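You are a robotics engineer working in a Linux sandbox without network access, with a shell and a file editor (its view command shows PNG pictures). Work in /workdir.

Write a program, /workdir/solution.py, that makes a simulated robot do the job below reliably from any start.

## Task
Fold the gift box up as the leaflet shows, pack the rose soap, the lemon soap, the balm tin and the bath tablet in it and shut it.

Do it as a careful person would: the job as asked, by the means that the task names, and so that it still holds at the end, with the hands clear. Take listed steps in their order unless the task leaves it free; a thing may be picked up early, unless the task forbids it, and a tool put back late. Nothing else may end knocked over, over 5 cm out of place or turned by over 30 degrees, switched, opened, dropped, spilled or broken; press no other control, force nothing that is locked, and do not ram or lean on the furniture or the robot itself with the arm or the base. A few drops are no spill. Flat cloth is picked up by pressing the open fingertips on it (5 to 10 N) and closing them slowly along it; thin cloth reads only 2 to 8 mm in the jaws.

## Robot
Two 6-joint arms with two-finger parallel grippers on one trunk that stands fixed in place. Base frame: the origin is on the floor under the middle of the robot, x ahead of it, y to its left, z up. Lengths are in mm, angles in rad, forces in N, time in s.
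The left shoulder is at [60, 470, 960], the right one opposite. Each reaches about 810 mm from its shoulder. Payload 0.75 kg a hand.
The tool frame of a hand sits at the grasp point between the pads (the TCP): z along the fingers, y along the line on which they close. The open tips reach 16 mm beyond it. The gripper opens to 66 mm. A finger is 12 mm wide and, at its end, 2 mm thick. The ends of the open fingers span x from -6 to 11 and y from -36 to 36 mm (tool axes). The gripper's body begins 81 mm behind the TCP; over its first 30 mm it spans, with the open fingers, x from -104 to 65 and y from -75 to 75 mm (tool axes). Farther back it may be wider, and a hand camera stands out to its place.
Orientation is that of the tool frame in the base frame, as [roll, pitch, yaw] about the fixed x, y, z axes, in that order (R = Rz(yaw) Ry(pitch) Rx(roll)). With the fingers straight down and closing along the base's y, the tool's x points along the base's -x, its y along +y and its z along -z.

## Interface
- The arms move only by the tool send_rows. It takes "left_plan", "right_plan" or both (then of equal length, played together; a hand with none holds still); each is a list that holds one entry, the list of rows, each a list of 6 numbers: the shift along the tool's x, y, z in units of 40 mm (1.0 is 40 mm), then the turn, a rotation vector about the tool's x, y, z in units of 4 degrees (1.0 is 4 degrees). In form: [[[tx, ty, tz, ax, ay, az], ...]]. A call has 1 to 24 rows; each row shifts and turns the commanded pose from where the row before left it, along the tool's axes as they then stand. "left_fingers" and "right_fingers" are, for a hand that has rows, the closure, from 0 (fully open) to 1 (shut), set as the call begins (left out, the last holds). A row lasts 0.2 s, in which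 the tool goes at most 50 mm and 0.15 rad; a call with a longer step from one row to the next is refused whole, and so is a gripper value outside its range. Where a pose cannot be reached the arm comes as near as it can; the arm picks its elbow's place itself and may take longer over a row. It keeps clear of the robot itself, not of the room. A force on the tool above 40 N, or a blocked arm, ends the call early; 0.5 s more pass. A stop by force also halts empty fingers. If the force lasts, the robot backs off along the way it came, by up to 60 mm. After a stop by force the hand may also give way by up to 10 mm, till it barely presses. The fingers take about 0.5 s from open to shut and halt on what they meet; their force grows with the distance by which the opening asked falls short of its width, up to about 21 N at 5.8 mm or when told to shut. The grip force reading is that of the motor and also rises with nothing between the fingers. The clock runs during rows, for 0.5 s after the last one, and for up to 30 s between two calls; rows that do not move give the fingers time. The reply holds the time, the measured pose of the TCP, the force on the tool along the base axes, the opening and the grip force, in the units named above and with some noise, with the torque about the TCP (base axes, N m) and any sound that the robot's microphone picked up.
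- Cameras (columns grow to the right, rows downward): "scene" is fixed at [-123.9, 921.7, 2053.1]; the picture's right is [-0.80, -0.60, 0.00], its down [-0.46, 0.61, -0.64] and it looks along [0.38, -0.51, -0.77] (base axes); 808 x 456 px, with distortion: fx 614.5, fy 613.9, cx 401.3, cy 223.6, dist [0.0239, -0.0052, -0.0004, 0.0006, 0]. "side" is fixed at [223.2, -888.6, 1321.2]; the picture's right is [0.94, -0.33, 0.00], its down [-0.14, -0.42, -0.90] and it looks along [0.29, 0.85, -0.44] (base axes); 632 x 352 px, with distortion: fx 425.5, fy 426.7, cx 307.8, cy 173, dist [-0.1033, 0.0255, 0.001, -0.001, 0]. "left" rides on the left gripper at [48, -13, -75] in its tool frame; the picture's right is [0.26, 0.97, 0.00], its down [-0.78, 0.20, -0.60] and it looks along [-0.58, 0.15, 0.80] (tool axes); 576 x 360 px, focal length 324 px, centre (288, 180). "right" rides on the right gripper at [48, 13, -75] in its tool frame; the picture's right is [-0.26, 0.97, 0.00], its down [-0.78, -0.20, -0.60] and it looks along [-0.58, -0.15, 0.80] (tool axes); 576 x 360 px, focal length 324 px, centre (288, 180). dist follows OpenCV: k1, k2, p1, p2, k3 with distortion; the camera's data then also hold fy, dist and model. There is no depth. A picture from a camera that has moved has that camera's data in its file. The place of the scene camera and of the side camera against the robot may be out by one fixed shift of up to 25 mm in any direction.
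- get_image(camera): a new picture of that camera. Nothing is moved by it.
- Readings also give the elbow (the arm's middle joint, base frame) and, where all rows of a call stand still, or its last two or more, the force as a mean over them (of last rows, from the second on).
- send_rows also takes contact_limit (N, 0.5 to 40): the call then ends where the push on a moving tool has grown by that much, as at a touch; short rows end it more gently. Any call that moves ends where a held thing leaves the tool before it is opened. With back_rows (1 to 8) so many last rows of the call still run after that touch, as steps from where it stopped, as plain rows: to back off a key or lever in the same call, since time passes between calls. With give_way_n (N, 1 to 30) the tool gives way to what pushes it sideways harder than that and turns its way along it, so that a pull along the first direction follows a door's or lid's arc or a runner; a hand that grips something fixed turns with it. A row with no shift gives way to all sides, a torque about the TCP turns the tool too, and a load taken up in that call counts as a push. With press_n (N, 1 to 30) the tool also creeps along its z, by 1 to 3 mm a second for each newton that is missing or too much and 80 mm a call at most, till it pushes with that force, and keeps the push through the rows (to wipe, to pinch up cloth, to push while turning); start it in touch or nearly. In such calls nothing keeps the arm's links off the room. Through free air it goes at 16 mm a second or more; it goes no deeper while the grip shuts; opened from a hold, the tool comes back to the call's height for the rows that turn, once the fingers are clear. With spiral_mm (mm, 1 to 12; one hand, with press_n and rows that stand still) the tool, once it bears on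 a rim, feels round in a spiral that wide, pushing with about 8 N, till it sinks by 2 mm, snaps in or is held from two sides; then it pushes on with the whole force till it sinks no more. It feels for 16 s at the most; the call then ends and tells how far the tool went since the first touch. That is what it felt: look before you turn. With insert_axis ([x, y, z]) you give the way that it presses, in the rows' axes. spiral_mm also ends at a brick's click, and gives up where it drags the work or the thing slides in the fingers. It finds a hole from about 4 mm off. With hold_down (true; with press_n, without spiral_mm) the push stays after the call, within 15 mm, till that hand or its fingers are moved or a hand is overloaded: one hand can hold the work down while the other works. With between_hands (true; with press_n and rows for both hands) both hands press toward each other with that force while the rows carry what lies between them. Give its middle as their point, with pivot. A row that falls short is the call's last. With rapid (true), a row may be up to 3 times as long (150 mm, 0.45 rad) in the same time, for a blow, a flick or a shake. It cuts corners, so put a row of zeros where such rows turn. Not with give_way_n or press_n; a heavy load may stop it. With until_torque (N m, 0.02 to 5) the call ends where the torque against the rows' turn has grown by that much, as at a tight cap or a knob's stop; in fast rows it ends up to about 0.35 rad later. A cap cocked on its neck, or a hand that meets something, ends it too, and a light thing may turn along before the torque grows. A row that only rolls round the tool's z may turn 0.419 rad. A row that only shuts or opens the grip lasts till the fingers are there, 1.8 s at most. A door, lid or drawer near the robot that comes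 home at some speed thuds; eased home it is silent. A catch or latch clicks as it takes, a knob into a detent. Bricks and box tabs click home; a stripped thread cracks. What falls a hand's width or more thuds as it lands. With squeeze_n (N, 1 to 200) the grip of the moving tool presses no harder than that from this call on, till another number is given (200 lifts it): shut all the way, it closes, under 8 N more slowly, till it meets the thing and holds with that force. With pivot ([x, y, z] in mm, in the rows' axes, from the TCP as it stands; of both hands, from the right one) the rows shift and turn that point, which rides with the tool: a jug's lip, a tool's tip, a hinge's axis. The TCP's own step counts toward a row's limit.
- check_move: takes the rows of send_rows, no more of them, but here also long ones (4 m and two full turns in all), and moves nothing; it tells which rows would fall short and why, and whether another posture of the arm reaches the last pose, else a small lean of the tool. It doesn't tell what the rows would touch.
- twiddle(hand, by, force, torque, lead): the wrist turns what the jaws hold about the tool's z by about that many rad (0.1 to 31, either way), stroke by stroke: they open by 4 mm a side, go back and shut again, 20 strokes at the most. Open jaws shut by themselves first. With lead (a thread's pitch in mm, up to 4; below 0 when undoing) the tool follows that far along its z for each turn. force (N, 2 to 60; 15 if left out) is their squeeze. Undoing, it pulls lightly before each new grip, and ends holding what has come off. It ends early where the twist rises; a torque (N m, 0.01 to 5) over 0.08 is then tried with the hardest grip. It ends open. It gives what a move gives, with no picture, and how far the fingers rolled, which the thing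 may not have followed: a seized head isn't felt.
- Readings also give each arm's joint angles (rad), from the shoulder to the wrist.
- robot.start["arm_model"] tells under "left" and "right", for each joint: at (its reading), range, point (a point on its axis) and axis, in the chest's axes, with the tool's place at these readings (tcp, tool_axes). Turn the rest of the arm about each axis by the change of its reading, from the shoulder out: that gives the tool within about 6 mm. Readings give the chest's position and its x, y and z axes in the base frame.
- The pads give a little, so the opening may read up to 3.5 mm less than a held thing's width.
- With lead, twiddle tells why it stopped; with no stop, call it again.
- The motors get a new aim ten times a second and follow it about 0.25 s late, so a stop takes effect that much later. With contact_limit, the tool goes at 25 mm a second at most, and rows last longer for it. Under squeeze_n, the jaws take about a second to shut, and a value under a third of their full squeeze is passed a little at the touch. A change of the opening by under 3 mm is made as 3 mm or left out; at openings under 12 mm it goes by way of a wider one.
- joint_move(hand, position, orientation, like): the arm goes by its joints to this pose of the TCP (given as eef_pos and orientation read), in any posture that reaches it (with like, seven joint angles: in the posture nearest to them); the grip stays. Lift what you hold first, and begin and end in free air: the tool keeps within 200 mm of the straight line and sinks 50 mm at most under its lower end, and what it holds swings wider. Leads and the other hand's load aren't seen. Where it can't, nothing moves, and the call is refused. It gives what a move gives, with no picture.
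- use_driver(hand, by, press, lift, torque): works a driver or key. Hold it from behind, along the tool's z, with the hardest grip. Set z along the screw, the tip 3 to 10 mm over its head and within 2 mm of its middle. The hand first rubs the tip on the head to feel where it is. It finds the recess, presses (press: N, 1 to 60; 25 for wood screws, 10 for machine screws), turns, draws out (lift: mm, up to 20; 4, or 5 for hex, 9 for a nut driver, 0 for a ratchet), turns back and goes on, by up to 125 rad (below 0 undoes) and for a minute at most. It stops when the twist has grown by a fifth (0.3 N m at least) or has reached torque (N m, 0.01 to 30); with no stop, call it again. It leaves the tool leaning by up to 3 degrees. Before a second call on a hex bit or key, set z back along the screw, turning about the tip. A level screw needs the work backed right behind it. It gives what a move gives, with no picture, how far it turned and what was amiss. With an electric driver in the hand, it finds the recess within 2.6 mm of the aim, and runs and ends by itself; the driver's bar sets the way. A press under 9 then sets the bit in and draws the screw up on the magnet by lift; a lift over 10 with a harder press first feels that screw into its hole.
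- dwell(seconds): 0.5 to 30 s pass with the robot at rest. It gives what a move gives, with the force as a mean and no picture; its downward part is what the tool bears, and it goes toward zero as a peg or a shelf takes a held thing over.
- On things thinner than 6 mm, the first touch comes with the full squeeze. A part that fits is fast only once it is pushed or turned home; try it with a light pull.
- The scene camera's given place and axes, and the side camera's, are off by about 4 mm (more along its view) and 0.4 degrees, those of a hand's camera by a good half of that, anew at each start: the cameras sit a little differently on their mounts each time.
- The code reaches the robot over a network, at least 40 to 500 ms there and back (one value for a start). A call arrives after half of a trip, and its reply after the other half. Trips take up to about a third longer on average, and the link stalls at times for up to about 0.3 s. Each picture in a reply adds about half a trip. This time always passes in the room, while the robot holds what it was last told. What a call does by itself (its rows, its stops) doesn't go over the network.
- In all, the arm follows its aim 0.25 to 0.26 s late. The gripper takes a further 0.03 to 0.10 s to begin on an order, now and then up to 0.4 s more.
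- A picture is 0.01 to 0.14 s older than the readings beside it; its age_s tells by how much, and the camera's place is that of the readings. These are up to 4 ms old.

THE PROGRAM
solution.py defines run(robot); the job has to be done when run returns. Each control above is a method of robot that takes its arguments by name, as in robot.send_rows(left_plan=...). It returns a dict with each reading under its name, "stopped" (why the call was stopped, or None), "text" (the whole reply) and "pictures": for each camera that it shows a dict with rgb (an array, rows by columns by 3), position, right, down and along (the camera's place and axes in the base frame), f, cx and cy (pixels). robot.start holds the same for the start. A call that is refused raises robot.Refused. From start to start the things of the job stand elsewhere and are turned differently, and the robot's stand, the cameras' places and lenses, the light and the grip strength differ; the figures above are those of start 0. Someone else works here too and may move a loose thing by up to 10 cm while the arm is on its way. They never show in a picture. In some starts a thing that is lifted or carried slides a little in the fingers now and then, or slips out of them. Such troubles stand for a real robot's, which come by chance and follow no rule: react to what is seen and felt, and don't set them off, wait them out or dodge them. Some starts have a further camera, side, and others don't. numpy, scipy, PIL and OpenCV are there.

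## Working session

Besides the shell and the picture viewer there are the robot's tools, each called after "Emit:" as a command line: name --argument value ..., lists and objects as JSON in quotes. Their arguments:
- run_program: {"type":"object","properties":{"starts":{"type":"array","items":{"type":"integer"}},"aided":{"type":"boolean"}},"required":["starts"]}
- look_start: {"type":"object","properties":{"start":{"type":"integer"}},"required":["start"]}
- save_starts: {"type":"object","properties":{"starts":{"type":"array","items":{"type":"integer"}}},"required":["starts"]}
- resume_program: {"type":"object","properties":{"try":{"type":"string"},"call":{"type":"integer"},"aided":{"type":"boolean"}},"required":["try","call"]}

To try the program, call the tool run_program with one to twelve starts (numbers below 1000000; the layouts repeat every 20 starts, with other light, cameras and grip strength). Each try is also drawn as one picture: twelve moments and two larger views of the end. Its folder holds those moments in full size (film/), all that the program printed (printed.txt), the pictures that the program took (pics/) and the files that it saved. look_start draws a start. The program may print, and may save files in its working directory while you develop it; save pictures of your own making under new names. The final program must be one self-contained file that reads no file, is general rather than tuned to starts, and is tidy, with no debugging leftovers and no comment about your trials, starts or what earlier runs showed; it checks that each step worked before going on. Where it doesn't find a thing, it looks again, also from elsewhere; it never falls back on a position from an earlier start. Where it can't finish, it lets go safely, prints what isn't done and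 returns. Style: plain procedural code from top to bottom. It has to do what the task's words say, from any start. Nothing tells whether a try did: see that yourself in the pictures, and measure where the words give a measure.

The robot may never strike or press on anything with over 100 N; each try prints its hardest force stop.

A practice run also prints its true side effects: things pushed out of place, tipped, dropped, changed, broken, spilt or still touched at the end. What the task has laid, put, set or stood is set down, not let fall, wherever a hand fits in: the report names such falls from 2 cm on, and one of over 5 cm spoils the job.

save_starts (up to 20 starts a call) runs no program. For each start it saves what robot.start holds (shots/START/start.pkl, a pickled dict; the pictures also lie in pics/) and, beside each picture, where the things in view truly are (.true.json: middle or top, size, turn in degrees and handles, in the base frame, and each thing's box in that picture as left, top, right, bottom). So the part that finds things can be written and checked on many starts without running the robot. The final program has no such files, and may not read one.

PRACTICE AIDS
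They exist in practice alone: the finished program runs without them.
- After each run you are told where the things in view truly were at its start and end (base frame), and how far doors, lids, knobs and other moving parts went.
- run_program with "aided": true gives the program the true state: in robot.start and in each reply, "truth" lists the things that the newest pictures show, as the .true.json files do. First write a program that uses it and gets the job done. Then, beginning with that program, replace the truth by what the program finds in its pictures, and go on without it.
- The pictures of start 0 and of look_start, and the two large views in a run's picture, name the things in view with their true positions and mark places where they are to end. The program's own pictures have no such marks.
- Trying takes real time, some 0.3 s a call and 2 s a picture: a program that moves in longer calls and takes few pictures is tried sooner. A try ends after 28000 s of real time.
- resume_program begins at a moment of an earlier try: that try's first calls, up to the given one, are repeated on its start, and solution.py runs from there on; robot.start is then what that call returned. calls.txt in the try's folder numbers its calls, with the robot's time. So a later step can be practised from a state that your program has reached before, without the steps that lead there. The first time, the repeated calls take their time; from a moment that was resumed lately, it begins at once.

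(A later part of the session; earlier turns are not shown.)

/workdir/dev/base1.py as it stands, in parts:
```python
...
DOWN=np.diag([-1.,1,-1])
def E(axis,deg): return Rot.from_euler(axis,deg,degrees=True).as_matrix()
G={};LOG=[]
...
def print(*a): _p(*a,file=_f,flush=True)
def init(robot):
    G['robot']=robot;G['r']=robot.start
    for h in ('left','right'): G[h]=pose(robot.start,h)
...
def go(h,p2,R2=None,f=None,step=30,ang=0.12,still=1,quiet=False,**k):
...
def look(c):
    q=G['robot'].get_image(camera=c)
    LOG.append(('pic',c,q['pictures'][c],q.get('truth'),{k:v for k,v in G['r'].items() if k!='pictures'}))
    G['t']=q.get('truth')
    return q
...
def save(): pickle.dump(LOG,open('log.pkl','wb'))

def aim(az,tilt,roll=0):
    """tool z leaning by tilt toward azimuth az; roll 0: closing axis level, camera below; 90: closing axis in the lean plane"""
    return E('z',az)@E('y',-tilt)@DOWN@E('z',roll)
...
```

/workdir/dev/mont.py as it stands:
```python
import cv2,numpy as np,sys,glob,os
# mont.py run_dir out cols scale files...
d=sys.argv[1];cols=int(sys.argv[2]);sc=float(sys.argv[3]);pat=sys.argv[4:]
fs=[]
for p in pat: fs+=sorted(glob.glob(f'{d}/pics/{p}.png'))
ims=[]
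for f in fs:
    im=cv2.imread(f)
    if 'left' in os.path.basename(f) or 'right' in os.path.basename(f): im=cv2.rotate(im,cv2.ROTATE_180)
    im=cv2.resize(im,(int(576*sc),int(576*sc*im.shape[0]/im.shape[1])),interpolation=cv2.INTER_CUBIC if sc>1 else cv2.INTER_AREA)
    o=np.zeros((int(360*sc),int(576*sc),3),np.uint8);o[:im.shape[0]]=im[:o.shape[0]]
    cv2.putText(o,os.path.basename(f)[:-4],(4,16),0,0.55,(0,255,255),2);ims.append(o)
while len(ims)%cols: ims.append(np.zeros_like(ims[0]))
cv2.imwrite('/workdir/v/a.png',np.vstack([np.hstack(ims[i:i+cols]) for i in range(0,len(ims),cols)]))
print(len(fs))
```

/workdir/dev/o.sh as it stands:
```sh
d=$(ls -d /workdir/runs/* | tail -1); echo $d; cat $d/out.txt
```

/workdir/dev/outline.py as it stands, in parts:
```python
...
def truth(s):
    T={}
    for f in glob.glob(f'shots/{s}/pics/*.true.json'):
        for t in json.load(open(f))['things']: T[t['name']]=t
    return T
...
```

```bash
cd /workdir; sh dev/o.sh | sed 's/err.*F/F/'; python3 dev/mont.py $(ls -d runs/* | tail -1) 3 0.9 '00[1-9]_*' '0[1-9]?_*'
```

```text
/workdir/runs/007_start5
 l cmd [414.1 -61.6 932.3] at [417.2 -55.6 928.1] F [-3.3, 4.9, 0.8] op 0.0  3.2 
 r cmd [ 400. -170.  916.] at [319.5 -78.1 998. ] F [3.1, 4.7, -0.1] op 0.0  4.5 ['right hand out of reach, approached as far as the arm can: row 3 (row 3: the arm would meet the other arm; short by 14.0 mm and 0.0 rad)']
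 r cmd [ 400.3 -169.6  844. ] at [319.5 -78.2 998. ] F [2.9, 5.2, -0.1] op 0.0  5.4 ['right hand out of reach, approached as far as the arm can: row 1 (row 1: the arm would meet the other arm; short by 15.0 mm and 0.0 rad)']
 r cmd [ 335.3 -169.6  844. ] at [ 339.4 -167.3  857.3] F [1.0, 0.4, 11.3] op 0.0  9.9 
 r cmd [ 345.3 -169.6  916. ] at [ 342.3 -171.4  912.4] F [-0.8, 0.3, -2.1] op 0.0  11.7 
   T box [410.0, -100.0, 840.0] yaw -180.0 tilt 0 rbe=0 fw=0 bw=0 rs=0 wt=-0 ls=-0 iw=-0 lfe=0 rfe=-0 rlw=0 
 r cmd [ 258.5 -110.   905.5] at [ 261.3 -114.9  911.9] F [0.5, -2.3, 0.8] op 0.0  15.0 
 r cmd [ 258.5 -110.   825.5] at [ 261.6 -113.9  867.6] F [-0.2, -2.3, 2.0] op 0.0  16.0 ["right hand out of reach, approached as far as the arm can: row 2 (row 2: the arm would meet the robot's body; short by 8.0 mm and 0.0 rad)"]
 r cmd [ 293.4 -110.   830.1] at [ 261.7 -113.6  867.2] F [-0.1, -2.6, 2.2] op 0.0  16.9 ["right hand out of reach, approached as far as the arm can: row 1 (row 1: the arm would meet the robot's body; short by 24.0 mm and 0.0 rad)"]
   T box [410.0, -100.0, 840.0] yaw -180.0 tilt 0 rs=0 fw=0 wt=-0 rbe=0 rfe=-0 ls=-0 lfe=0 iw=-0 bw=0 lbe=0 
 r cmd [ 293.4 -110.   860.1] at [ 261.7 -112.2  866. ] F [-0.1, -1.7, 1.0] op 0.0  18.1 ["right hand out of reach, approached as far as the arm can: row 2 (row 2: the arm would meet the robot's body; short by 5.0 mm and 0.0 rad)"]
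   T box [410.0, -100.0, 840.0] yaw -180.0 tilt 0 rs=0 fw=0 wt=-0 rbe=0 rfe=-0 ls=-0 lfe=0 iw=-0 bw=0 lbe=0 
 r cmd [ 293.4 -110.1  870.2] at [ 294.1 -110.6  867.8] F [-0.5, -1.6, -0.5] op 0.0  20.4 
   T box [410.0, -100.0, 840.0] yaw -180.0 tilt 0 rs=0 fw=0 rbe=0 rfe=-0 wt=-0 ls=-0 lfe=0 iw=-0 bw=0 lbe=0 
 r cmd [ 293.4 -110.1  830.2] at [298.  -98.  851.9] F [-0.3, -0.9, 19.9] op 0.0  22.2 
   T box [410.0, -100.0, 840.0] yaw -180.0 tilt 0 rs=-0 rfe=0 fw=0 wt=-0 rbe=0 ls=-0 lfe=0 iw=-0 bw=0 lbe=0 
 l cmd [414.7 -32.5 913.1] at [415.2 -33.1 900.4] F [3.3, -4.3, -1.0] op 0.0  23.4 
 l cmd [414.7 -32.5 839.1] at [418.9 -37.1 858.5] F [-5.2, 5.4, 12.6] op 0.0  25.3 
 r cmd [ 293.4 -110.1  855.2] at [ 295.3 -106.4  852.8] F [0.2, 2.2, 0.0] op 0.0  26.9 
   T box [410.0, -101.0, 839.0] yaw 180.0 tilt 0 rs=-0 fw=0 wt=-0 iw=-0 lfe=0 rfe=0 rbe=0 ls=0 bw=0 lbe=0 
 r cmd [ 293.4 -110.1  870.2] at [ 295.  -107.7  863.7] F [0.5, 2.1, -2.3] op 0.0  28.1 
   T box [410.0, -101.0, 839.0] yaw 180.0 tilt 0 rs=0 fw=0 wt=-0 iw=-0 lfe=0 rfe=0 ls=0 rbe=0 bw=-0 lbe=0 
 r cmd [ 268.4 -110.1  870.2] at [ 278.  -110.7  865.2] F [3.4, 3.8, -3.3] op 0.0  29.8 
   T box [410.0, -101.0, 839.0] yaw 180.0 tilt 0 fw=0 rs=0 wt=-0 iw=-0 lfe=0 ls=0 rbe=0 rfe=0 bw=-0 lbe=0 
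 r cmd [ 298.4 -110.1  873.2] at [ 299.  -110.5  865.1] F [-0.2, 0.2, -1.9] op 0.0  31.4 
   T box [410.0, -101.0, 839.0] yaw 180.0 tilt 0 rs=0 fw=0 wt=-0 iw=-0 lfe=0 rbe=0 rfe=0 ls=0 bw=-0 lbe=0 
 r cmd [ 308.4 -110.1  873.2] at [ 308.  -111.7  865.2] F [-0.8, -0.2, -1.4] op 0.0  32.6 
   T box [410.0, -101.0, 839.0] yaw 180.0 tilt 0 rs=0 fw=0 wt=-0 iw=-0 lfe=0 rbe=0 rfe=0 ls=0 bw=-0 lbe=0 
 r cmd [ 268.4 -110.1  873.2] at [ 272.2 -108.7  866.9] F [0.3, 3.5, -2.4] op 0.0  34.5 
   T box [410.0, -101.0, 839.0] yaw 180.0 tilt 0 fw=0 rs=0 wt=-0 iw=-0 lfe=0 ls=0 rfe=0 rbe=0 bw=-0 lbe=0 
 r cmd [ 318.4 -110.1  873.2] at [ 318.4 -110.4  869.2] F [-0.3, -1.5, 0.2] op 0.0  36.8 
   T box [410.0, -101.0, 839.0] yaw 180.0 tilt 0 rs=0 fw=0 wt=-0 iw=-0 lfe=0 rbe=0 rfe=0 ls=0 bw=-0 lbe=0 
 r cmd [ 268.4 -110.1  873.2] at [ 273.4 -108.6  867.4] F [-0.2, 2.0, -2.6] op 0.0  39.0 
   T box [410.0, -101.0, 839.0] yaw 180.0 tilt 0 fw=0 rs=0 wt=-0 iw=-0 lfe=0 ls=0 rfe=0 rbe=0 bw=-0 lbe=0 
 r cmd [ 333.4 -110.1  873.2] at [ 332.8 -109.4  871.4] F [-1.1, -2.1, 1.2] op 0.0  41.7 
   T box [410.0, -101.0, 839.0] yaw 180.0 tilt 0 rs=0 fw=0 wt=-0 iw=-0 lfe=0 rfe=0 ls=0 rbe=0 bw=-0 lbe=0 
 r cmd [ 268.4 -110.1  873.2] at [ 273.4 -108.9  867.5] F [1.4, 2.4, -1.7] op 0.0  44.3 
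   T box [410.0, -101.0, 839.0] yaw 180.0 tilt 0 fw=0 rs=0 wt=-0 iw=-0 lfe=0 ls=0 rfe=0 rbe=0 bw=-0 lbe=0 
 r cmd [ 348.4 -110.1  867.2] at [ 345.8 -107.9  865.3] F [-4.4, -3.8, 2.9] op 0.0  47.4 
   T box [410.0, -102.0, 839.0] yaw 180.0 tilt 0 rs=0 fw=0 wt=-0 iw=-0 lfe=0 rfe=0 ls=0 rbe=0 bw=-0 lbe=0 
 r cmd [ 268.4 -110.1  870.2] at [ 278.4 -110.8  864.6] F [3.1, 4.4, -2.4] op 0.0  50.4 
   T box [410.0, -102.0, 839.0] yaw 180.0 tilt 0 fw=0 rs=0 wt=-0 iw=-0 lfe=0 ls=0 rbe=0 rfe=0 bw=-0 lbe=0 
 r cmd [ 268.4 -110.1  870.2] at [ 278.1 -111.1  865. ] F [3.4, 2.7, -2.1] op 0.0  55.7 
   T box [411.0, -102.0, 839.0] yaw 180.0 tilt 0 fw=0 rs=0 wt=-0 iw=-0 lfe=0 ls=0 rbe=0 rfe=0 bw=-0 lbe=0 
 r cmd [ 268.4 -110.1  870.2] at [ 273.9 -109.3  865.5] F [0.7, 1.4, -0.8] op 0.0  60.5 
   T box [411.0, -102.0, 839.0] yaw 180.0 tilt 0 fw=0 rs=0 wt=-0 iw=-0 lfe=0 ls=0 rfe=0 rbe=0 bw=-0 lbe=0 
 r cmd [ 268.4 -110.1  870.2] at [ 272.9 -109.1  866. ] F [-0.3, 2.0, -1.0] op 0.0  65.3 
   T box [411.0, -102.0, 839.0] yaw 180.0 tilt 0 fw=0 rs=0 wt=-0 iw=-0 lfe=0 ls=0 rfe=0 rbe=0 bw=-0 lbe=0 
 l cmd [414.7 -32.5 913.1] at [413.6 -28.8 894.8] F [0.3, 0.1, -2.2] op 0.0  67.2 
   T box [407.0, -96.0, 840.0] yaw -180.0 tilt 0 rs=0 fw=0 wt=-0 iw=-0 lfe=0 rbe=0 rfe=0 ls=0 bw=-0 lbe=0 
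5
```

View /workdir/v/a.png

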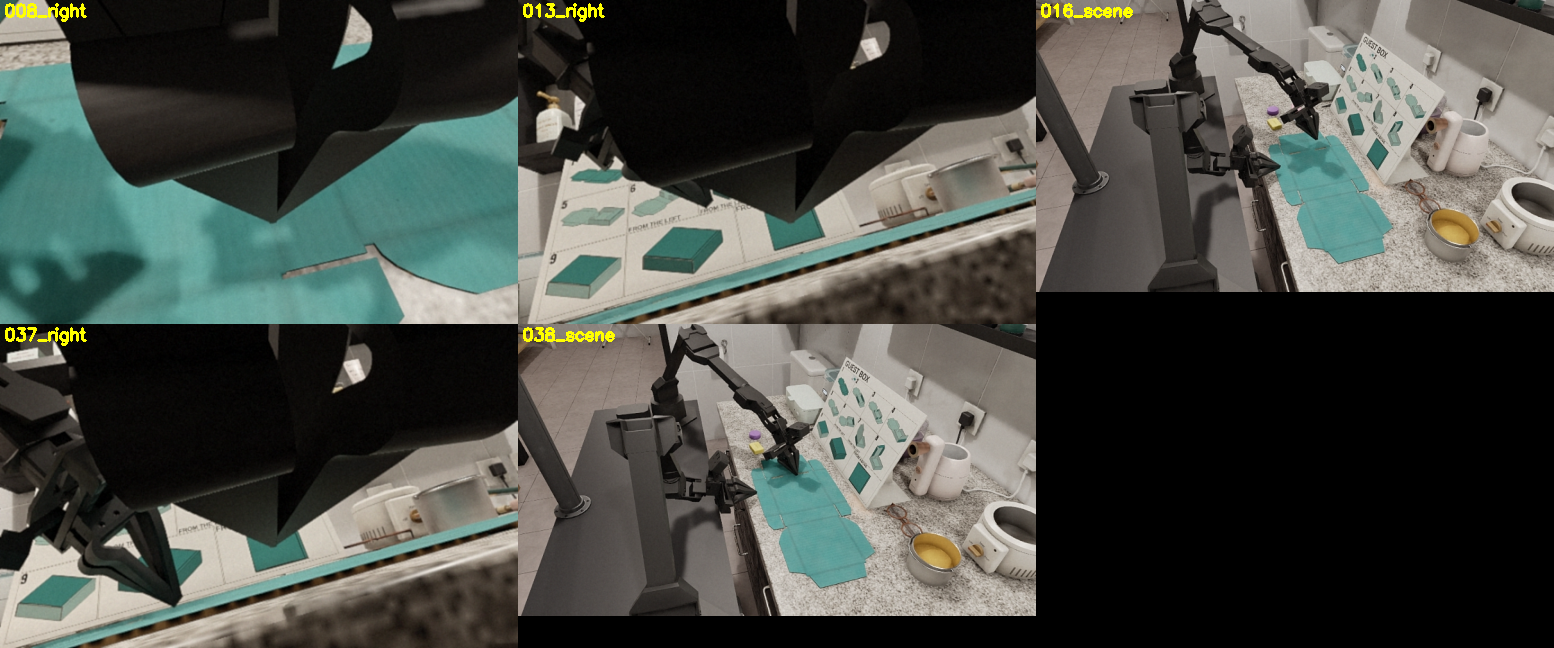

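```bash
cd /workdir; cat > dev/kin.py <<'E'
import numpy as np,pickle
from scipy.spatial.transform import Rotation as Rot
IDX=[0,1,3,4,5,6]
class Arm:
    def __init__(s,start,h):
        m=start['arm_model'][h];c=np.array(start['chest position'])
        s.at=np.array(m['at'])[IDX];s.pt=np.array(m['point'])[IDX]+c;s.ax=np.array(m['axis'])[IDX];s.ax/=np.linalg.norm(s.ax,axis=1)[:,None]
        s.rng=np.array(m['range'])[IDX];s.tcp=np.array(m['tcp'])+c;s.R=Rot.from_matrix(np.array(m['tool_axes']).T).as_matrix()
    def fk(s,q):
        R=np.eye(3);t=np.zeros(3);P=[];A=[]
        for i in range(6):
            p=R@s.pt[i]+t;a=R@s.ax[i];P.append(p);A.append(a)
            Q=Rot.from_rotvec(a*(q[i]-s.at[i])).as_matrix();R=Q@R;t=Q@(t-p)+p
        p=R@s.tcp+t;P=np.array(P);A=np.array(A)
        return p,R@s.R,np.vstack([np.cross(A,p-P).T,A.T]),P
    def ik(s,p,R,q):
        q=np.array(q,float);W=np.array([1,1,1,200,200,200.])
        for i in range(60):
            pc,Rc,J,_=s.fk(q);e=W*np.r_[p-pc,Rot.from_matrix(R@Rc.T).as_rotvec()]
            if np.linalg.norm(e)<0.01:break
            J=W[:,None]*J;d=np.linalg.solve(J.T@J+4*np.eye(6),J.T@e);q=np.clip(q+d*min(1,0.3/np.abs(d).max()),s.rng[:,0],s.rng[:,1])
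        return q,np.linalg.norm(e)
E
cat > dev/fr.py <<'E'
import sys;sys.path.insert(0,'dev')
from kin import *
np.set_printoptions(precision=1,suppress=True,linewidth=200)
st=pickle.load(open('shots/5/start.pkl','rb'));A={h:Arm(st,h) for h in('left','right')}
print(np.linalg.norm(np.diff(np.vstack([A['right'].pt,A['right'].tcp]),axis=0),axis=1))
qp=None
for e in pickle.load(open(sys.argv[1]+'/log.pkl','rb')):
    if e[0]!='right':continue
    h,p,R,r=e;a=A[h];qm=np.array(r[h+'_joint angles'])[IDX]
    pm=np.array(r[h+'_eef_pos']);Rm=Rot.from_euler('xyz',r[h+'_orientation']).as_matrix()
    qc,_=a.ik(p,R,qm);q2,_=a.ik(pm,Rm,qm);J=a.fk(qm)[2]
    tau=J[:3].T@np.array(r[h+'_wrist_force'])/1000+J[3:].T@np.array(r[h+'_torque'])
    print('dq',(qc-(qc if qp is None else qp))*1e3,'err',(q2-qc)*1e3,'tau*10',tau*10,'fk',np.linalg.norm(a.fk(qm)[0]-pm).round(1));qp=qc
E
python3 dev/fr.py runs/004_start5
```

```text
[ 48.1 305.9 200.  100.  104.7  95. ]
dq [0. 0. 0. 0. 0. 0.] err [ 0.5  4.9 -4.1  6.3 -2.5  0.8] tau*10 [ 4.  -2.3 -5.4  1.4 -2.6  0.2] fk 0.2
dq [0. 0. 0. 0. 0. 0.] err [-0.1  5.7 -4.2  7.7 -1.6 -0.1] tau*10 [-0.2  1.5 -5.1 -0.1 -4.5  0.5] fk 0.2
dq [-0. -0.  0. -0. -0.  0.] err [-0.3  5.  -2.8  7.7 -2.4 -0.3] tau*10 [ 2.1 -5.  -8.3  0.8 -3.8  0.1] fk 0.5
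dq [-0.   2.2  6.6  0.  -8.9 -0. ] err [-0.3  2.5 -5.7  7.   0.8 -0.2] tau*10 [ 2.1 -3.2 -7.1  0.9 -3.7  0.5] fk 0.8
dq [ 0.   2.3  6.6  0.  -8.9  0. ] err [ -0.4   1.3 -10.2   6.4   3.   -0.2] tau*10 [ -0.1  -6.9 -11.   -0.1  -4.9   0.5] fk 0.6
dq [-0.   2.4  6.4 -0.  -8.8 -0. ] err [-0.6 -2.5 -2.5  6.4 -0.9 -0.5] tau*10 [ 2.  -3.9 -7.1  0.4 -3.2 -0.1] fk 0.4
dq [ 0.   2.5  6.3  0.  -8.8  0. ] err [-0.4 -4.8 -4.2  7.3 -1.8 -0.5] tau*10 [ 1.  -2.7 -4.8  0.1 -2.2 -0.2] fk 0.7
dq [ 0.  -2.5 -6.3 -0.   8.8  0. ] err [-0.8 -2.1  1.7  7.1 -1.9 -0.9] tau*10 [-1.9 -3.  -2.7 -1.1 -1.5 -0.1] fk 0.4
dq [-0.  -2.4 -6.4  0.   8.8  0. ] err [-0.2  0.8  7.4  7.5 -2.7 -0.3] tau*10 [5.  8.  8.9 1.9 2.5 0.1] fk 0.8
dq [-0.  -2.3 -6.5 -0.   8.9  0. ] err [-1.1  3.   7.5  7.4 -2.2 -1.1] tau*10 [-2.3  3.7  6.5 -0.7  3.3  0.4] fk 0.7
dq [-0.  -2.2 -6.7 -0.   8.9  0. ] err [-0.5  5.1  5.9  7.2 -1.2 -0.5] tau*10 [1.3 4.9 6.2 0.6 2.1 0.5] fk 0.7
dq [ -4.4   7.6 -12.1  -0.    4.5  -4.4] err [ 3.4 -2.6 10.3  6.8 -3.   2.4] tau*10 [ 6.3  7.6 11.5  2.9  5.2  0.3] fk 0.3
dq [ -4.3   7.7 -12.3  -0.    4.6  -4.3] err [ 4.3 -7.7 10.   7.7 -2.4  1.2] tau*10 [ 0.9  6.9 15.1  0.1  8.1  0.1] fk 0.7
dq [ -4.3   7.8 -12.5  -0.    4.7  -4.3] err [ 3.  -7.3  7.7  7.6 -0.5 -0.1] tau*10 [ 0.7  2.  13.3  0.6  9.3  0.5] fk 0.1
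dq [ 4.3 -7.8 12.5  0.  -4.7  4.3] err [-1.3  1.  -5.6  7.7  3.1 -4.4] tau*10 [-1.5 -6.8 -6.1 -0.5 -1.2  0. ] fk 0.3
dq [ 4.3 -7.7 12.3  0.  -4.6  4.3] err [-6.1  7.2 -6.   7.5  1.6 -8.2] tau*10 [ 1.5 -1.7 -9.1  0.1 -5.9 -0.3] fk 0.4
dq [ 4.4 -7.6 12.1  0.  -4.5  4.4] err [-8.8 13.8 -3.9  8.5  1.5 -9. ] tau*10 [ -3.8   0.6 -12.8  -1.7 -10.   -0.3] fk 0.4
dq [ 4.4 -7.5 12.   0.  -4.4  4.4] err [-6.4 18.1 -8.2  7.1  2.8 -6.4] tau*10 [ -0.4  -0.2 -12.9  -0.3  -9.5  -0.2] fk 0.4
dq [  4.7   7.2 -11.4   0.    4.2   4.7] err [-7.  10.5  3.8  7.1  1.1 -7. ] tau*10 [-0.9  7.5  5.7 -0.4  0.4 -0.1] fk 0.2
dq [  4.6   7.2 -11.5   0.    4.3   4.6] err [-7.4  3.3  7.5  7.3 -0.9 -7.3] tau*10 [-2.3  5.9  8.9 -1.3  3.8 -0.5] fk 0.6
dq [  4.6   7.3 -11.7   0.    4.4   4.6] err [-7.7 -5.  10.5  7.6 -2.9 -7.7] tau*10 [ 3.8  2.8 10.8  1.3  6.8 -0.4] fk 0.5
dq [-4.6 -7.3 11.7  0.  -4.4 -4.6] err [-3.2  2.7 -2.2  7.6  2.1 -3.1] tau*10 [ 2.   0.  -1.4  0.9 -0.7  0.4] fk 0.4
dq [-4.6 -7.2 11.6 -0.  -4.3 -4.6] err [ 1.9  9.2 -8.1  7.6  1.5 -0.3] tau*10 [  0.2  -6.8 -12.8   0.3  -6.3   0.4] fk 0.4
dq [-4.7 -7.1 11.3 -0.  -4.2 -4.7] err [ 4.  15.8 -5.3  7.3 -0.7  0.8] tau*10 [  3.4  -1.  -13.7   2.1 -10.    0.7] fk 0.6
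dq [-4.7 -7.1 11.2 -0.  -4.1 -4.7] err [ 2.4 17.  -5.1  8.7 -0.7  0.9] tau*10 [ -0.6  -1.1 -12.8  -0.2  -9.    0.5] fk 0.5
dq [  45.   155.3  -13.8    0.1 -141.5   44.9] err [-6.2 -6.1  6.3  7.3  4.3 -9.3] tau*10 [ 1.1  5.4 16.   0.  10.3 -0.5] fk 0.4
dq [  0.    6.3   6.9   0.  -13.2  -0. ] err [-5.7 -3.8 -4.4  7.3  8.4 -7.8] tau*10 [-1.8  0.8  7.  -1.   5.2 -0.5] fk 0.1
dq [  0.    6.5   6.6   0.  -13.1  -0. ] err [-6.  -5.  -9.1  8.   6.6 -8.5] tau*10 [-1.3 -1.7  0.8 -1.4  1.8 -0.7] fk 1.0
dq [  0.    6.7   6.3   0.  -13.   -0. ] err [ -6.   -3.7 -13.6   8.    9.8  -7.4] tau*10 [-2.9 -5.3 -7.7 -1.4 -3.  -0.3] fk 0.3
dq [  0.    6.9   6.    0.  -12.8  -0. ] err [ -5.8  -5.3 -12.7   7.3   8.3  -7. ] tau*10 [-1.7 -8.6 -5.7 -0.7 -0.2 -0.4] fk 0.4
dq [  0.    7.1   5.7   0.  -12.7  -0. ] err [ -5.4  -5.6 -13.    7.3   8.9  -6.7] tau*10 [ 2.7 -6.  -5.2  0.9 -1.3 -0. ] fk 0.4
dq [  0.    7.2   5.4   0.  -12.6  -0. ] err [ -5.3  -7.2 -14.2   7.3  11.7  -6.6] tau*10 [ -4.  -31.8 -18.4  -0.8   0.2   0.2] fk 0.4
dq [ -0.    7.4   5.1   0.  -12.5  -0. ] err [ -5.3 -14.  -20.    7.3  24.3  -6.6] tau*10 [ -4.1 -65.6 -27.5  -1.1   8.5  -0.2] fk 0.5
dq [ -0.    7.6   4.8   0.  -12.4  -0. ] err [ -5.7 -24.5 -19.5   8.1  29.4  -7.4] tau*10 [ -9.2 -77.9 -29.3  -3.2  12.9  -0.9] fk 0.2
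dq [ -0.    7.8   4.5   0.  -12.3  -0. ] err [ -5.8 -34.6 -19.4   8.   33.8  -7.6] tau*10 [  -6.  -102.2  -29.9   -1.5   23.3   -1. ] fk 0.6
dq [ 14.9 -21.1  38.4   0.  -17.3  14.9] err [-19.3 -30.6 -27.8   4.3  14.1 -13.1] tau*10 [-10.2 -89.  -49.2  -3.8   1.   -1.2] fk 0.9
dq [ 15.3 -20.3  36.8   0.  -16.5  15.3] err [-33.2 -26.6 -35.1  -1.3  -5.8 -11.1] tau*10 [-19.2 -84.3 -70.4  -7.1 -17.8  -0.4] fk 0.8
dq [ 15.8 -19.6  35.4   0.  -15.8  15.8] err [-38.7 -28.1 -33.9  -3.6  -7.7  -9.6] tau*10 [-25.9 -79.1 -69.5  -9.7 -18.8  -0.3] fk 0.7
dq [ 16.2 -18.9  34.    0.  -15.   16.2] err [-41.4 -27.7 -35.5  -7.3  -4.   -6.4] tau*10 [-26.2 -84.2 -69.9  -9.3 -16.7   0. ] fk 0.3
dq [ -0.  -76.1 -55.8  -0.1 131.9   0.1] err [-3.3 18.1  3.6  6.9  3.  -7.8] tau*10 [-1.4  8.4  4.2 -0.7 -1.  -0.3] fk 0.6
```

```bash
cd /workdir; cat > dev/vis.py <<'E'
import numpy as np, cv2
from scipy.spatial.transform import Rotation as Rot

TABLE = 838.0
HALF = 1.5


def mirrored(points):
    return points + [(-x, y) for x, y in reversed(points)]


def blank_panels():
    """Each panel of the flat blank: name -> (parent, point on its crease, crease axis, outline)."""
    panels = {
        'base': (None, None, None, mirrored([(76.5, -81.5), (76.5, 81.5)])),
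        'front': ('base', (0, 81.5), (1, 0), mirrored([(76.5, 81.5), (76.5, 124.6)])),
        'top': ('front', (0, 124.6), (1, 0), mirrored([(73.5, 124.6), (73.5, 131.2)])),
        'inner': ('top', (0, 131.2), (1, 0), mirrored([(73.5, 131.2), (70.5, 171.5), (60, 171.5), (58, 174.3),
                                                      (27, 174.3), (25, 171.5)])),
        'back': ('base', (0, -81.5), (-1, 0), mirrored([(76.5, -124.7), (76.5, -81.5)])),
        'lid': ('back', (0, -124.7), (-1, 0), mirrored([(72, -278), (72, -124.7)])),
        'flap': ('lid', (0, -278), (-1, 0), mirrored([(55, -312), (66, -278)])),
    }
    for tag, s in (('far', 1), ('near', -1)):
        def side(points):
            return [(s * x, y) for x, y in points][::s]
        panels[tag] = ('base', (s * 76.5, 0), (0, -s), side([(76.5, -78.3), (119.5, -78.3), (119.5, 78.3), (76.5, 78.3)]))
        panels[tag + '_fore'] = (tag, (0, 78.3), (1, 0), side([(79.5, 78.3), (118, 78.3), (118, 115), (106.5, 133.5), (79.5, 133.5)]))
        panels[tag + '_aft'] = (tag, (0, -78.3), (-1, 0), side([(79.5, -129), (106.5, -129), (118, -110), (118, -78.3), (79.5, -78.3)]))
        panels[tag + '_wing'] = ('lid', (s * 72, 0), (0, -s), side([(72, -271), (106.5, -258), (106.5, -170), (99, -154), (90.5, -141),
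                                                                  (82, -134), (72, -131)]))
    return panels


PANELS = blank_panels()
NAMES = list(PANELS)
SLOTS = [[(s * 24, 72.5), (s * 24, 77.5), (s * 61, 77.5), (s * 61, 72.5)][::s] for s in (1, -1)]


def label_map():
    labels = np.full((2200, 1200), -1, np.int16)
    for i, poly in [(i, PANELS[n][3]) for i, n in enumerate(NAMES)] + [(-1, s) for s in SLOTS]:
        cv2.fillPoly(labels, [np.round((np.array(poly) + (150, 340)) * 64).astype(np.int32)], i, shift=4)
    return labels


LABELS = label_map()


def label_at(x, y):
    return LABELS[np.clip(np.round((y + 340) * 4), 0, 2199).astype(int), np.clip(np.round((x + 150) * 4), 0, 1199).astype(int)]


def cut_edges():
    """Samples along the cut edges: panel index, flat point, outward normal."""
    out = []
    for i, poly in [(i, PANELS[n][3]) for i, n in enumerate(NAMES)] + [(0, s) for s in SLOTS]:
        for a, b in zip(np.array(poly, float), np.roll(np.array(poly, float), -1, 0)):
            length = np.linalg.norm(b - a)
            n = np.array([b[1] - a[1], a[0] - b[0]]) / length
            count = int(round((length - 2) / 3))
            for k in range(count):
                p = a + (b - a) * (1 + (length - 2) * (k + 0.5) / count) / length
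                if label_at(*(p + n)) < 0:
                    out.append([i, *p, *n])
    out = np.array(out)
    return out[:, 0].astype(int), np.c_[out[:, 1:3], 0 * out[:, 0]], np.c_[out[:, 3:5], 0 * out[:, 0]]


EDGE_PANEL, EDGE_POINT, EDGE_NORMAL = cut_edges()


def rot(v):
    return cv2.Rodrigues(np.array(v, float))[0]


def frames(R, t, angles):
    """Rotation and shift that take each panel from the flat blank to its place."""
    out = {'base': (R, t)}
    for name, (parent, point, axis, _) in PANELS.items():
        if parent:
            Rp, tp = out[parent]
            Q = rot(np.radians(angles.get(name, 0)) * np.array([*axis, 0]))
            c = np.array([*point, 0])
            out[name] = (Rp @ Q, tp + Rp @ (c - Q @ c))
    return np.array([out[n][0] for n in NAMES]), np.array([out[n][1] for n in NAMES])


def project(cam, P):
    d = P - cam['position']
    z = np.maximum(d @ cam['along'], 1)
    x, y = d @ cam['right'] / z, d @ cam['down'] / z
    if 'dist' in cam:
        k1, k2, p1, p2, k3 = cam['dist']
        r = np.minimum(x * x + y * y, 1.5)
        s = 1 + k1 * r + k2 * r * r + k3 * r ** 3
        x, y = x * s + 2 * p1 * x * y + p2 * (r + 2 * x * x), y * s + p1 * (r + 2 * y * y) + 2 * p2 * x * y
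    return np.stack([cam['f'] * x + cam['cx'] - 0.5, cam.get('fy', cam['f']) * y + cam['cy'] - 0.5], -1)


def first_hit(Rs, ts, eye, P):
    """Where the rays from eye through P first meet card, as a share of the way to P (inf if nowhere)."""
    best = np.full(len(P), np.inf)
    for i in range(len(NAMES)):
        o, d = (eye - ts[i]) @ Rs[i], (P - eye) @ Rs[i]
        k = (np.sign(o[2]) * HALF - o[2]) / np.where(np.abs(d[:, 2]) < 1e-9, 1e-9, d[:, 2])
        hit = (k > 0) & (label_at(o[0] + k * d[:, 0], o[1] + k * d[:, 1]) == i)
        best = np.where(hit, np.minimum(best, k), best)
    return best


def teal_maps(rgb):
    """How much teal each pixel holds, and its brightness."""
    f = cv2.GaussianBlur(rgb.astype(np.float32), (0, 0), 0.7)
    r, g, b = f[..., 0], f[..., 1], f[..., 2]
    return (g + b) / 2 - r - 1.5 * np.maximum(np.abs(g - b) - 0.15 * g, 0), g


def sample(image, uv):
    return cv2.remap(image, uv[..., 0].astype(np.float32), uv[..., 1].astype(np.float32), cv2.INTER_LINEAR, borderMode=cv2.BORDER_REPLICATE)


def seen_edges(cam, Rs, ts):
    """The outline samples that should show in a picture: panel, flat point, pixel, outward pixel normal, and whether a cut edge lies beyond."""
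    R, t, eye = Rs[EDGE_PANEL], ts[EDGE_PANEL], cam['position']
    mid = np.einsum('nij,nj->ni', R, EDGE_POINT) + t
    out = np.einsum('nij,nj->ni', R, EDGE_NORMAL)
    view = eye - mid
    far = np.linalg.norm(view, axis=1)
    facing = np.einsum('ni,ni->n', view, R[:, :, 2]) / far
    flat = EDGE_POINT + np.outer(np.sign(facing), [0, 0, HALF])
    P = np.einsum('nij,nj->ni', R, flat) + t
    uv = project(cam, P)
    along = project(cam, P + np.cross(R[:, :, 2], out)) - uv
    normal = along[:, ::-1] * (1, -1) / (np.linalg.norm(along, axis=1)[:, None] + 1e-9)
    gain = np.einsum('ni,ni->n', project(cam, P + out) - uv, normal)
    normal *= np.sign(gain)[:, None]
    step = np.clip(2.0 / (np.abs(gain) + 1e-6), 0, 8)[:, None]
    band = np.einsum('ni,ni->n', view, out) / far * 2 * HALF * cam['f'] / far
    h, w = cam['rgb'].shape[:2]
    ok = (np.abs(facing) > 0.12) & (uv > 5).all(1) & (uv < (w - 6, h - 6)).all(1) & ((P - eye) @ cam['along'] > 30)
    ok &= first_hit(Rs, ts, eye, P - step * out) > 1 - 1.5 / far
    behind = first_hit(Rs, ts, eye, P + step * out)
    ok &= (behind > 1 - 1.5 / far) & (np.isinf(behind) | (band > 1.5))
    return EDGE_PANEL[ok], flat[ok], uv[ok], normal[ok], band[ok] > 1.5


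def edge_profiles(maps, uv, normal, cut, reach):
    """For each sample and each offset along its normal, how strongly teal ends there."""
    offsets = np.arange(-reach - 4, reach + 4.01, 0.5)
    at = uv[:, None] + offsets[None, :, None] * normal[:, None]
    teal, light = sample(maps[0], at), sample(maps[1], at)
    n = len(offsets) - 16
    inside, outside = (teal[:, 2:2 + n] + teal[:, 5:5 + n]) / 2, teal[:, 11:11 + n]
    level = (light[:, 2:2 + n] + light[:, 5:5 + n]) / 2 + 8
    drop = (teal[:, 6:6 + n] - teal[:, 10:10 + n]) / level
    good = (inside / level > 0.2) & (outside < 0.55 * inside) & (level > 32)
    good &= cut[:, None] | (light[:, 14:14 + n] > 0.5 * level)
    return offsets[8:8 + n], np.where(good, np.clip(drop, 0, None), 0)


def match_edges(maps, uv, normal, cut, reach):
    offsets, score = edge_profiles(maps, uv, normal, cut, reach)
    k = np.argmax(score * (1 - 0.5 * (offsets / (reach + 1)) ** 2), 1)
    rows = np.arange(len(k))
    near = np.clip(k[:, None] + np.arange(-2, 3), 0, len(offsets) - 1)
    weight = score[rows[:, None], near] ** 2 + 1e-9
    return (weight * offsets[near]).sum(1) / weight.sum(1), score[rows, k] > 0.07
E
cat > dev/vfit.py <<'E'
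import sys;sys.path.insert(0,'/workdir/dev')
from vis import *
def fit_cam(cam,tcp,R0,t0,ang,free=(),reaches=(50,35,25,16,10,6,4,3,3)):
    """box fixed; solve the hand's error (shift, turn about tcp) and free angles"""
    maps=teal_maps(cam['rgb']);x=np.zeros(6+len(free));sig=np.array([8,8,8,.07,.07,.07]+[20]*len(free))
    def st(x):
        Q=rot(x[3:6]);c=dict(cam,position=tcp+x[:3]+Q@(cam['position']-tcp),right=Q@cam['right'],down=Q@cam['down'],along=Q@cam['along'])
        a=dict(ang);a.update({n:ang.get(n,0)+v for n,v in zip(free,x[6:])})
        return c,frames(R0,t0,a)
    for reach in reaches:
        c,(Rs,ts)=st(x);pi,fl,uv,nr,cut=seen_edges(c,Rs,ts)
        if len(pi)<10:return None
        off,ok=match_edges(maps,uv,nr,cut,reach);n=len(pi)
        if ok.sum()<10:return None
        pi,fl,tg,nr=pi[ok],fl[ok],(uv+off[:,None]*nr)[ok],nr[ok]
        def res(x):
            c,(Rs,ts)=st(x);return np.einsum('ni,ni->n',project(c,np.einsum('nij,nj->ni',Rs[pi],fl)+ts[pi])-tg,nr)
        for it in range(4):
            r=res(x);J=np.array([(res(x+1e-3*sig*e)-r)/1e-3 for e in np.eye(len(x))]).T
            s=max(0.7,reach/5);w=1/(1+(r/s)**2)/(s*s)/4
            H=J.T@(w[:,None]*J)+np.eye(len(x));x=x-sig*np.linalg.solve(H,J.T@(w*r)+x/sig)
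    return x,sig*np.sqrt(np.diag(np.linalg.inv(H))),(np.abs(r)<1.5).sum(),n,np.sqrt(np.mean(r[np.abs(r)<2]**2)),st(x),(pi,fl,tg,r,nr)
def draw(cam,Rs,ts,tg=None,sc=2):
    im=cv2.resize(cam['rgb'][...,::-1],None,fx=sc,fy=sc,interpolation=cv2.INTER_CUBIC)
    for u in seen_edges(cam,Rs,ts)[2]: cv2.circle(im,tuple(int(v) for v in np.round((u+.5)*sc-.5)),1,(0,0,255),-1)
    return im
E
cat > dev/t1.py <<'E'
from vfit import *
import pickle,json,glob
from outline import truth
np.set_printoptions(precision=1,suppress=True,linewidth=200)
ims=[]
for s in range(20):
    d=pickle.load(open(f'shots/{s}/start.pkl','rb'));T=truth(s);b=T['gift box']
    cam=d['pictures']['right'];R0=rot([0,0,np.radians(b['yaw']-180)]);t0=np.array(b['centre'][:2]+[839.5])
    o=fit_cam(cam,np.array(d['right_eef_pos']),R0,t0,{})
    if o is None: print(s);continue
    x,sd,k,n,rms,(c,F),_=o;print(s,x[:3],np.degrees(x[3:6]),'sd',sd[:3],np.degrees(sd[3:6]),k,n,round(rms,2))
    ims.append(draw(c,*F,sc=1))
cv2.imwrite('v/a.png',np.vstack([np.hstack(ims[i:i+3]) for i in (0,3,6)]))
E
time python3 dev/t1.py
```

```text
0 [ 6.6 -4.7 -1.1] [-4.4 -2.2  3.4] sd [0.3 0.8 1. ] [0.1 0.1 0.1] 351 621 0.37
1 [ 1.8 -4.   1.2] [-1.5 -0.9  1.4] sd [0.4 0.6 1. ] [0.1 0.2 0.1] 369 607 0.35
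2 [ 0.6 -3.1  4. ] [-2.  -1.  -2.8] sd [0.7 0.6 0.4] [0.1 0.2 0.1] 324 453 0.38
3 [-0.9  0.1  1.6] [ 1.5  2.5 -1.2] sd [0.5 0.6 0.5] [0.1 0.1 0.1] 400 534 0.48
4 [-3.2  1.2  0.1] [1.5 0.1 3.2] sd [1.4 0.9 0.6] [0.1 0.3 0.1] 270 397 0.49
5 [-0.1  4.  -0.8] [-0.6 -1.9  0.2] sd [0.4 0.5 0.6] [0.1 0.1 0.1] 424 546 0.48
6 [-1.9 -2.2  4.6] [-0.3  0.7  1.1] sd [0.6 0.5 0.7] [0.1 0.2 0.1] 401 533 0.48
7 [ 2.3  3.6 -3.8] [-0.8 -3.  -2. ] sd [0.4 0.5 0.7] [0.1 0.1 0.1] 456 607 0.36
8 [ 6.6  1.4 -1.8] [-4.2 -3.1 -0.3] sd [0.3 0.7 0.6] [0.1 0.1 0.1] 416 622 0.41
9 [-5.2  7.6 -3.6] [ 1.1 -1.6  3.1] sd [0.9 0.6 0.5] [0.1 0.2 0.1] 225 373 0.4
10 [ 1.5 -1.5 -5. ] [-1.5 -0.6 -0.2] sd [0.8 0.5 0.5] [0.1 0.2 0.1] 291 430 0.48
11 [-1.7  6.9  0.2] [ 0.5 -1.2 -2.7] sd [0.5 0.6 0.5] [0.1 0.1 0.1] 306 459 0.47
12 [-1.9 -1.  -0.1] [-0.3 -0.6 -6.6] sd [0.4 0.8 1.2] [0.1 0.2 0.1] 344 614 0.28
13 [-2.5  4.9  1.3] [2.6 0.7 1.3] sd [0.6 0.7 0.7] [0.1 0.1 0.1] 441 560 0.38
14 [ 2.6 -4.4 -3.7] [-2.4 -1.1  4.8] sd [0.4 1.  0.9] [0.1 0.1 0.1] 396 609 0.34
15 [ 1.7 -4.2 -0.7] [-2.2  0.8 -4.3] sd [0.3 0.5 0.5] [0.1 0.1 0.1] 468 621 0.47
16 [ 2.  -5.8  0.9] [ 0.1  2.9 -0.8] sd [0.5 0.7 0.6] [0.1 0.1 0.1] 308 607 0.5
17 [-1.1  2.4  0.4] [2.2 3.9 0.6] sd [0.6 0.7 0.6] [0.1 0.2 0.1] 284 434 0.4
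18 [ 5.3 -6.8 -4. ] [-0.3  1.4  0. ] sd [0.4 0.5 0.5] [0.1 0.1 0. ] 420 557 0.46
19 [ 3.3 -2.3  0.5] [-0.6 -0.2  0.6] sd [0.6 0.7 0.8] [0.1 0.2 0.1] 361 535 0.42
real	0m4.423s
user	0m2.825s
sys	0m0.336s
```

View /workdir/v/a.png

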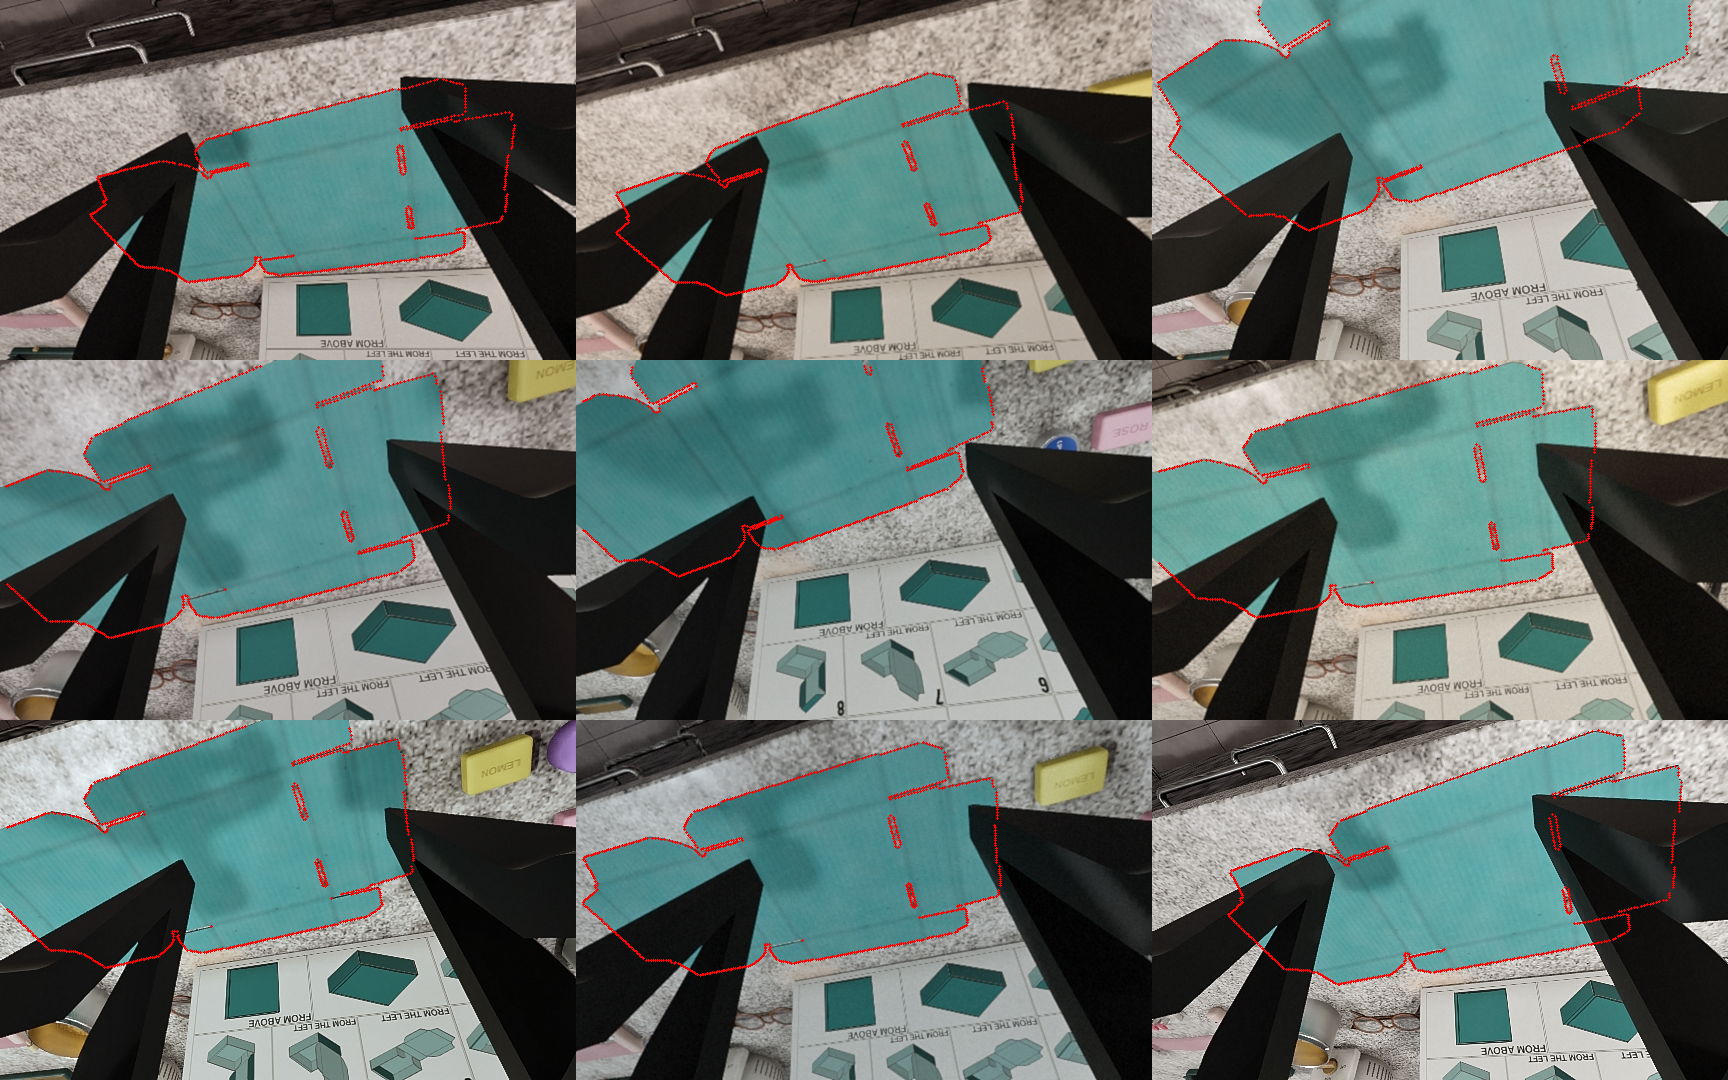

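```bash
cd /workdir; cat dev/base1.py dev/kin.py > solution.py; cat >> solution.py <<'E'
def run(robot):
    init(robot);rng=np.random.default_rng(1)
    b=[t for t in robot.start['truth'] if t['name']=='gift box'][0]['centre']
    go('left',[260,380,1080],DOWN,f=0)
    for h in ('right','left'):
        a=Arm(robot.start,h);n=0
        while n<22:
            if h=='right':
                p=np.array([b[0]+rng.uniform(-130,20),b[1]+rng.uniform(-200,90),rng.uniform(900,990)]);R=aim(rng.uniform(-30,130),rng.uniform(0,35),0)
                R=R@E('z',rng.uniform(-40,40))
            else:
                p=np.array([b[0]+rng.uniform(-130,20),b[1]+rng.uniform(30,200),rng.uniform(900,990)]);R=aim(rng.uniform(-130,-20),rng.uniform(0,40),0)
                R=R@E('z',rng.uniform(-40,40))
            q0=np.array(G['r'][h+'_joint angles'])[IDX]
            q,e=a.ik(p,R,q0)
            if e>0.1 or q[2]<0.35 or abs(q[3])>1.2 or abs(q[5])>2.3 or q[4]<0.4:continue
            n+=1
            for k in range(3):
                dq=rng.choice([-1,1],6)*np.array([30,35,35,40,40,40])*1e-3
                if k==0: pp,RR,_,_=a.fk(q);go(h,pp,RR,quiet=True,still=0)
                q=q+dq*(1 if k else 0.9)
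                pp,RR,_,_=a.fk(q)
                if pp[2]<885: q=q-dq*(1 if k else 0.9);continue
                go(h,pp,RR,quiet=True,step=8)
            look(h)
        go(h,[260,-380 if h=='right' else 380,1080],DOWN)
    save()
E
```

```text
(no output)
```

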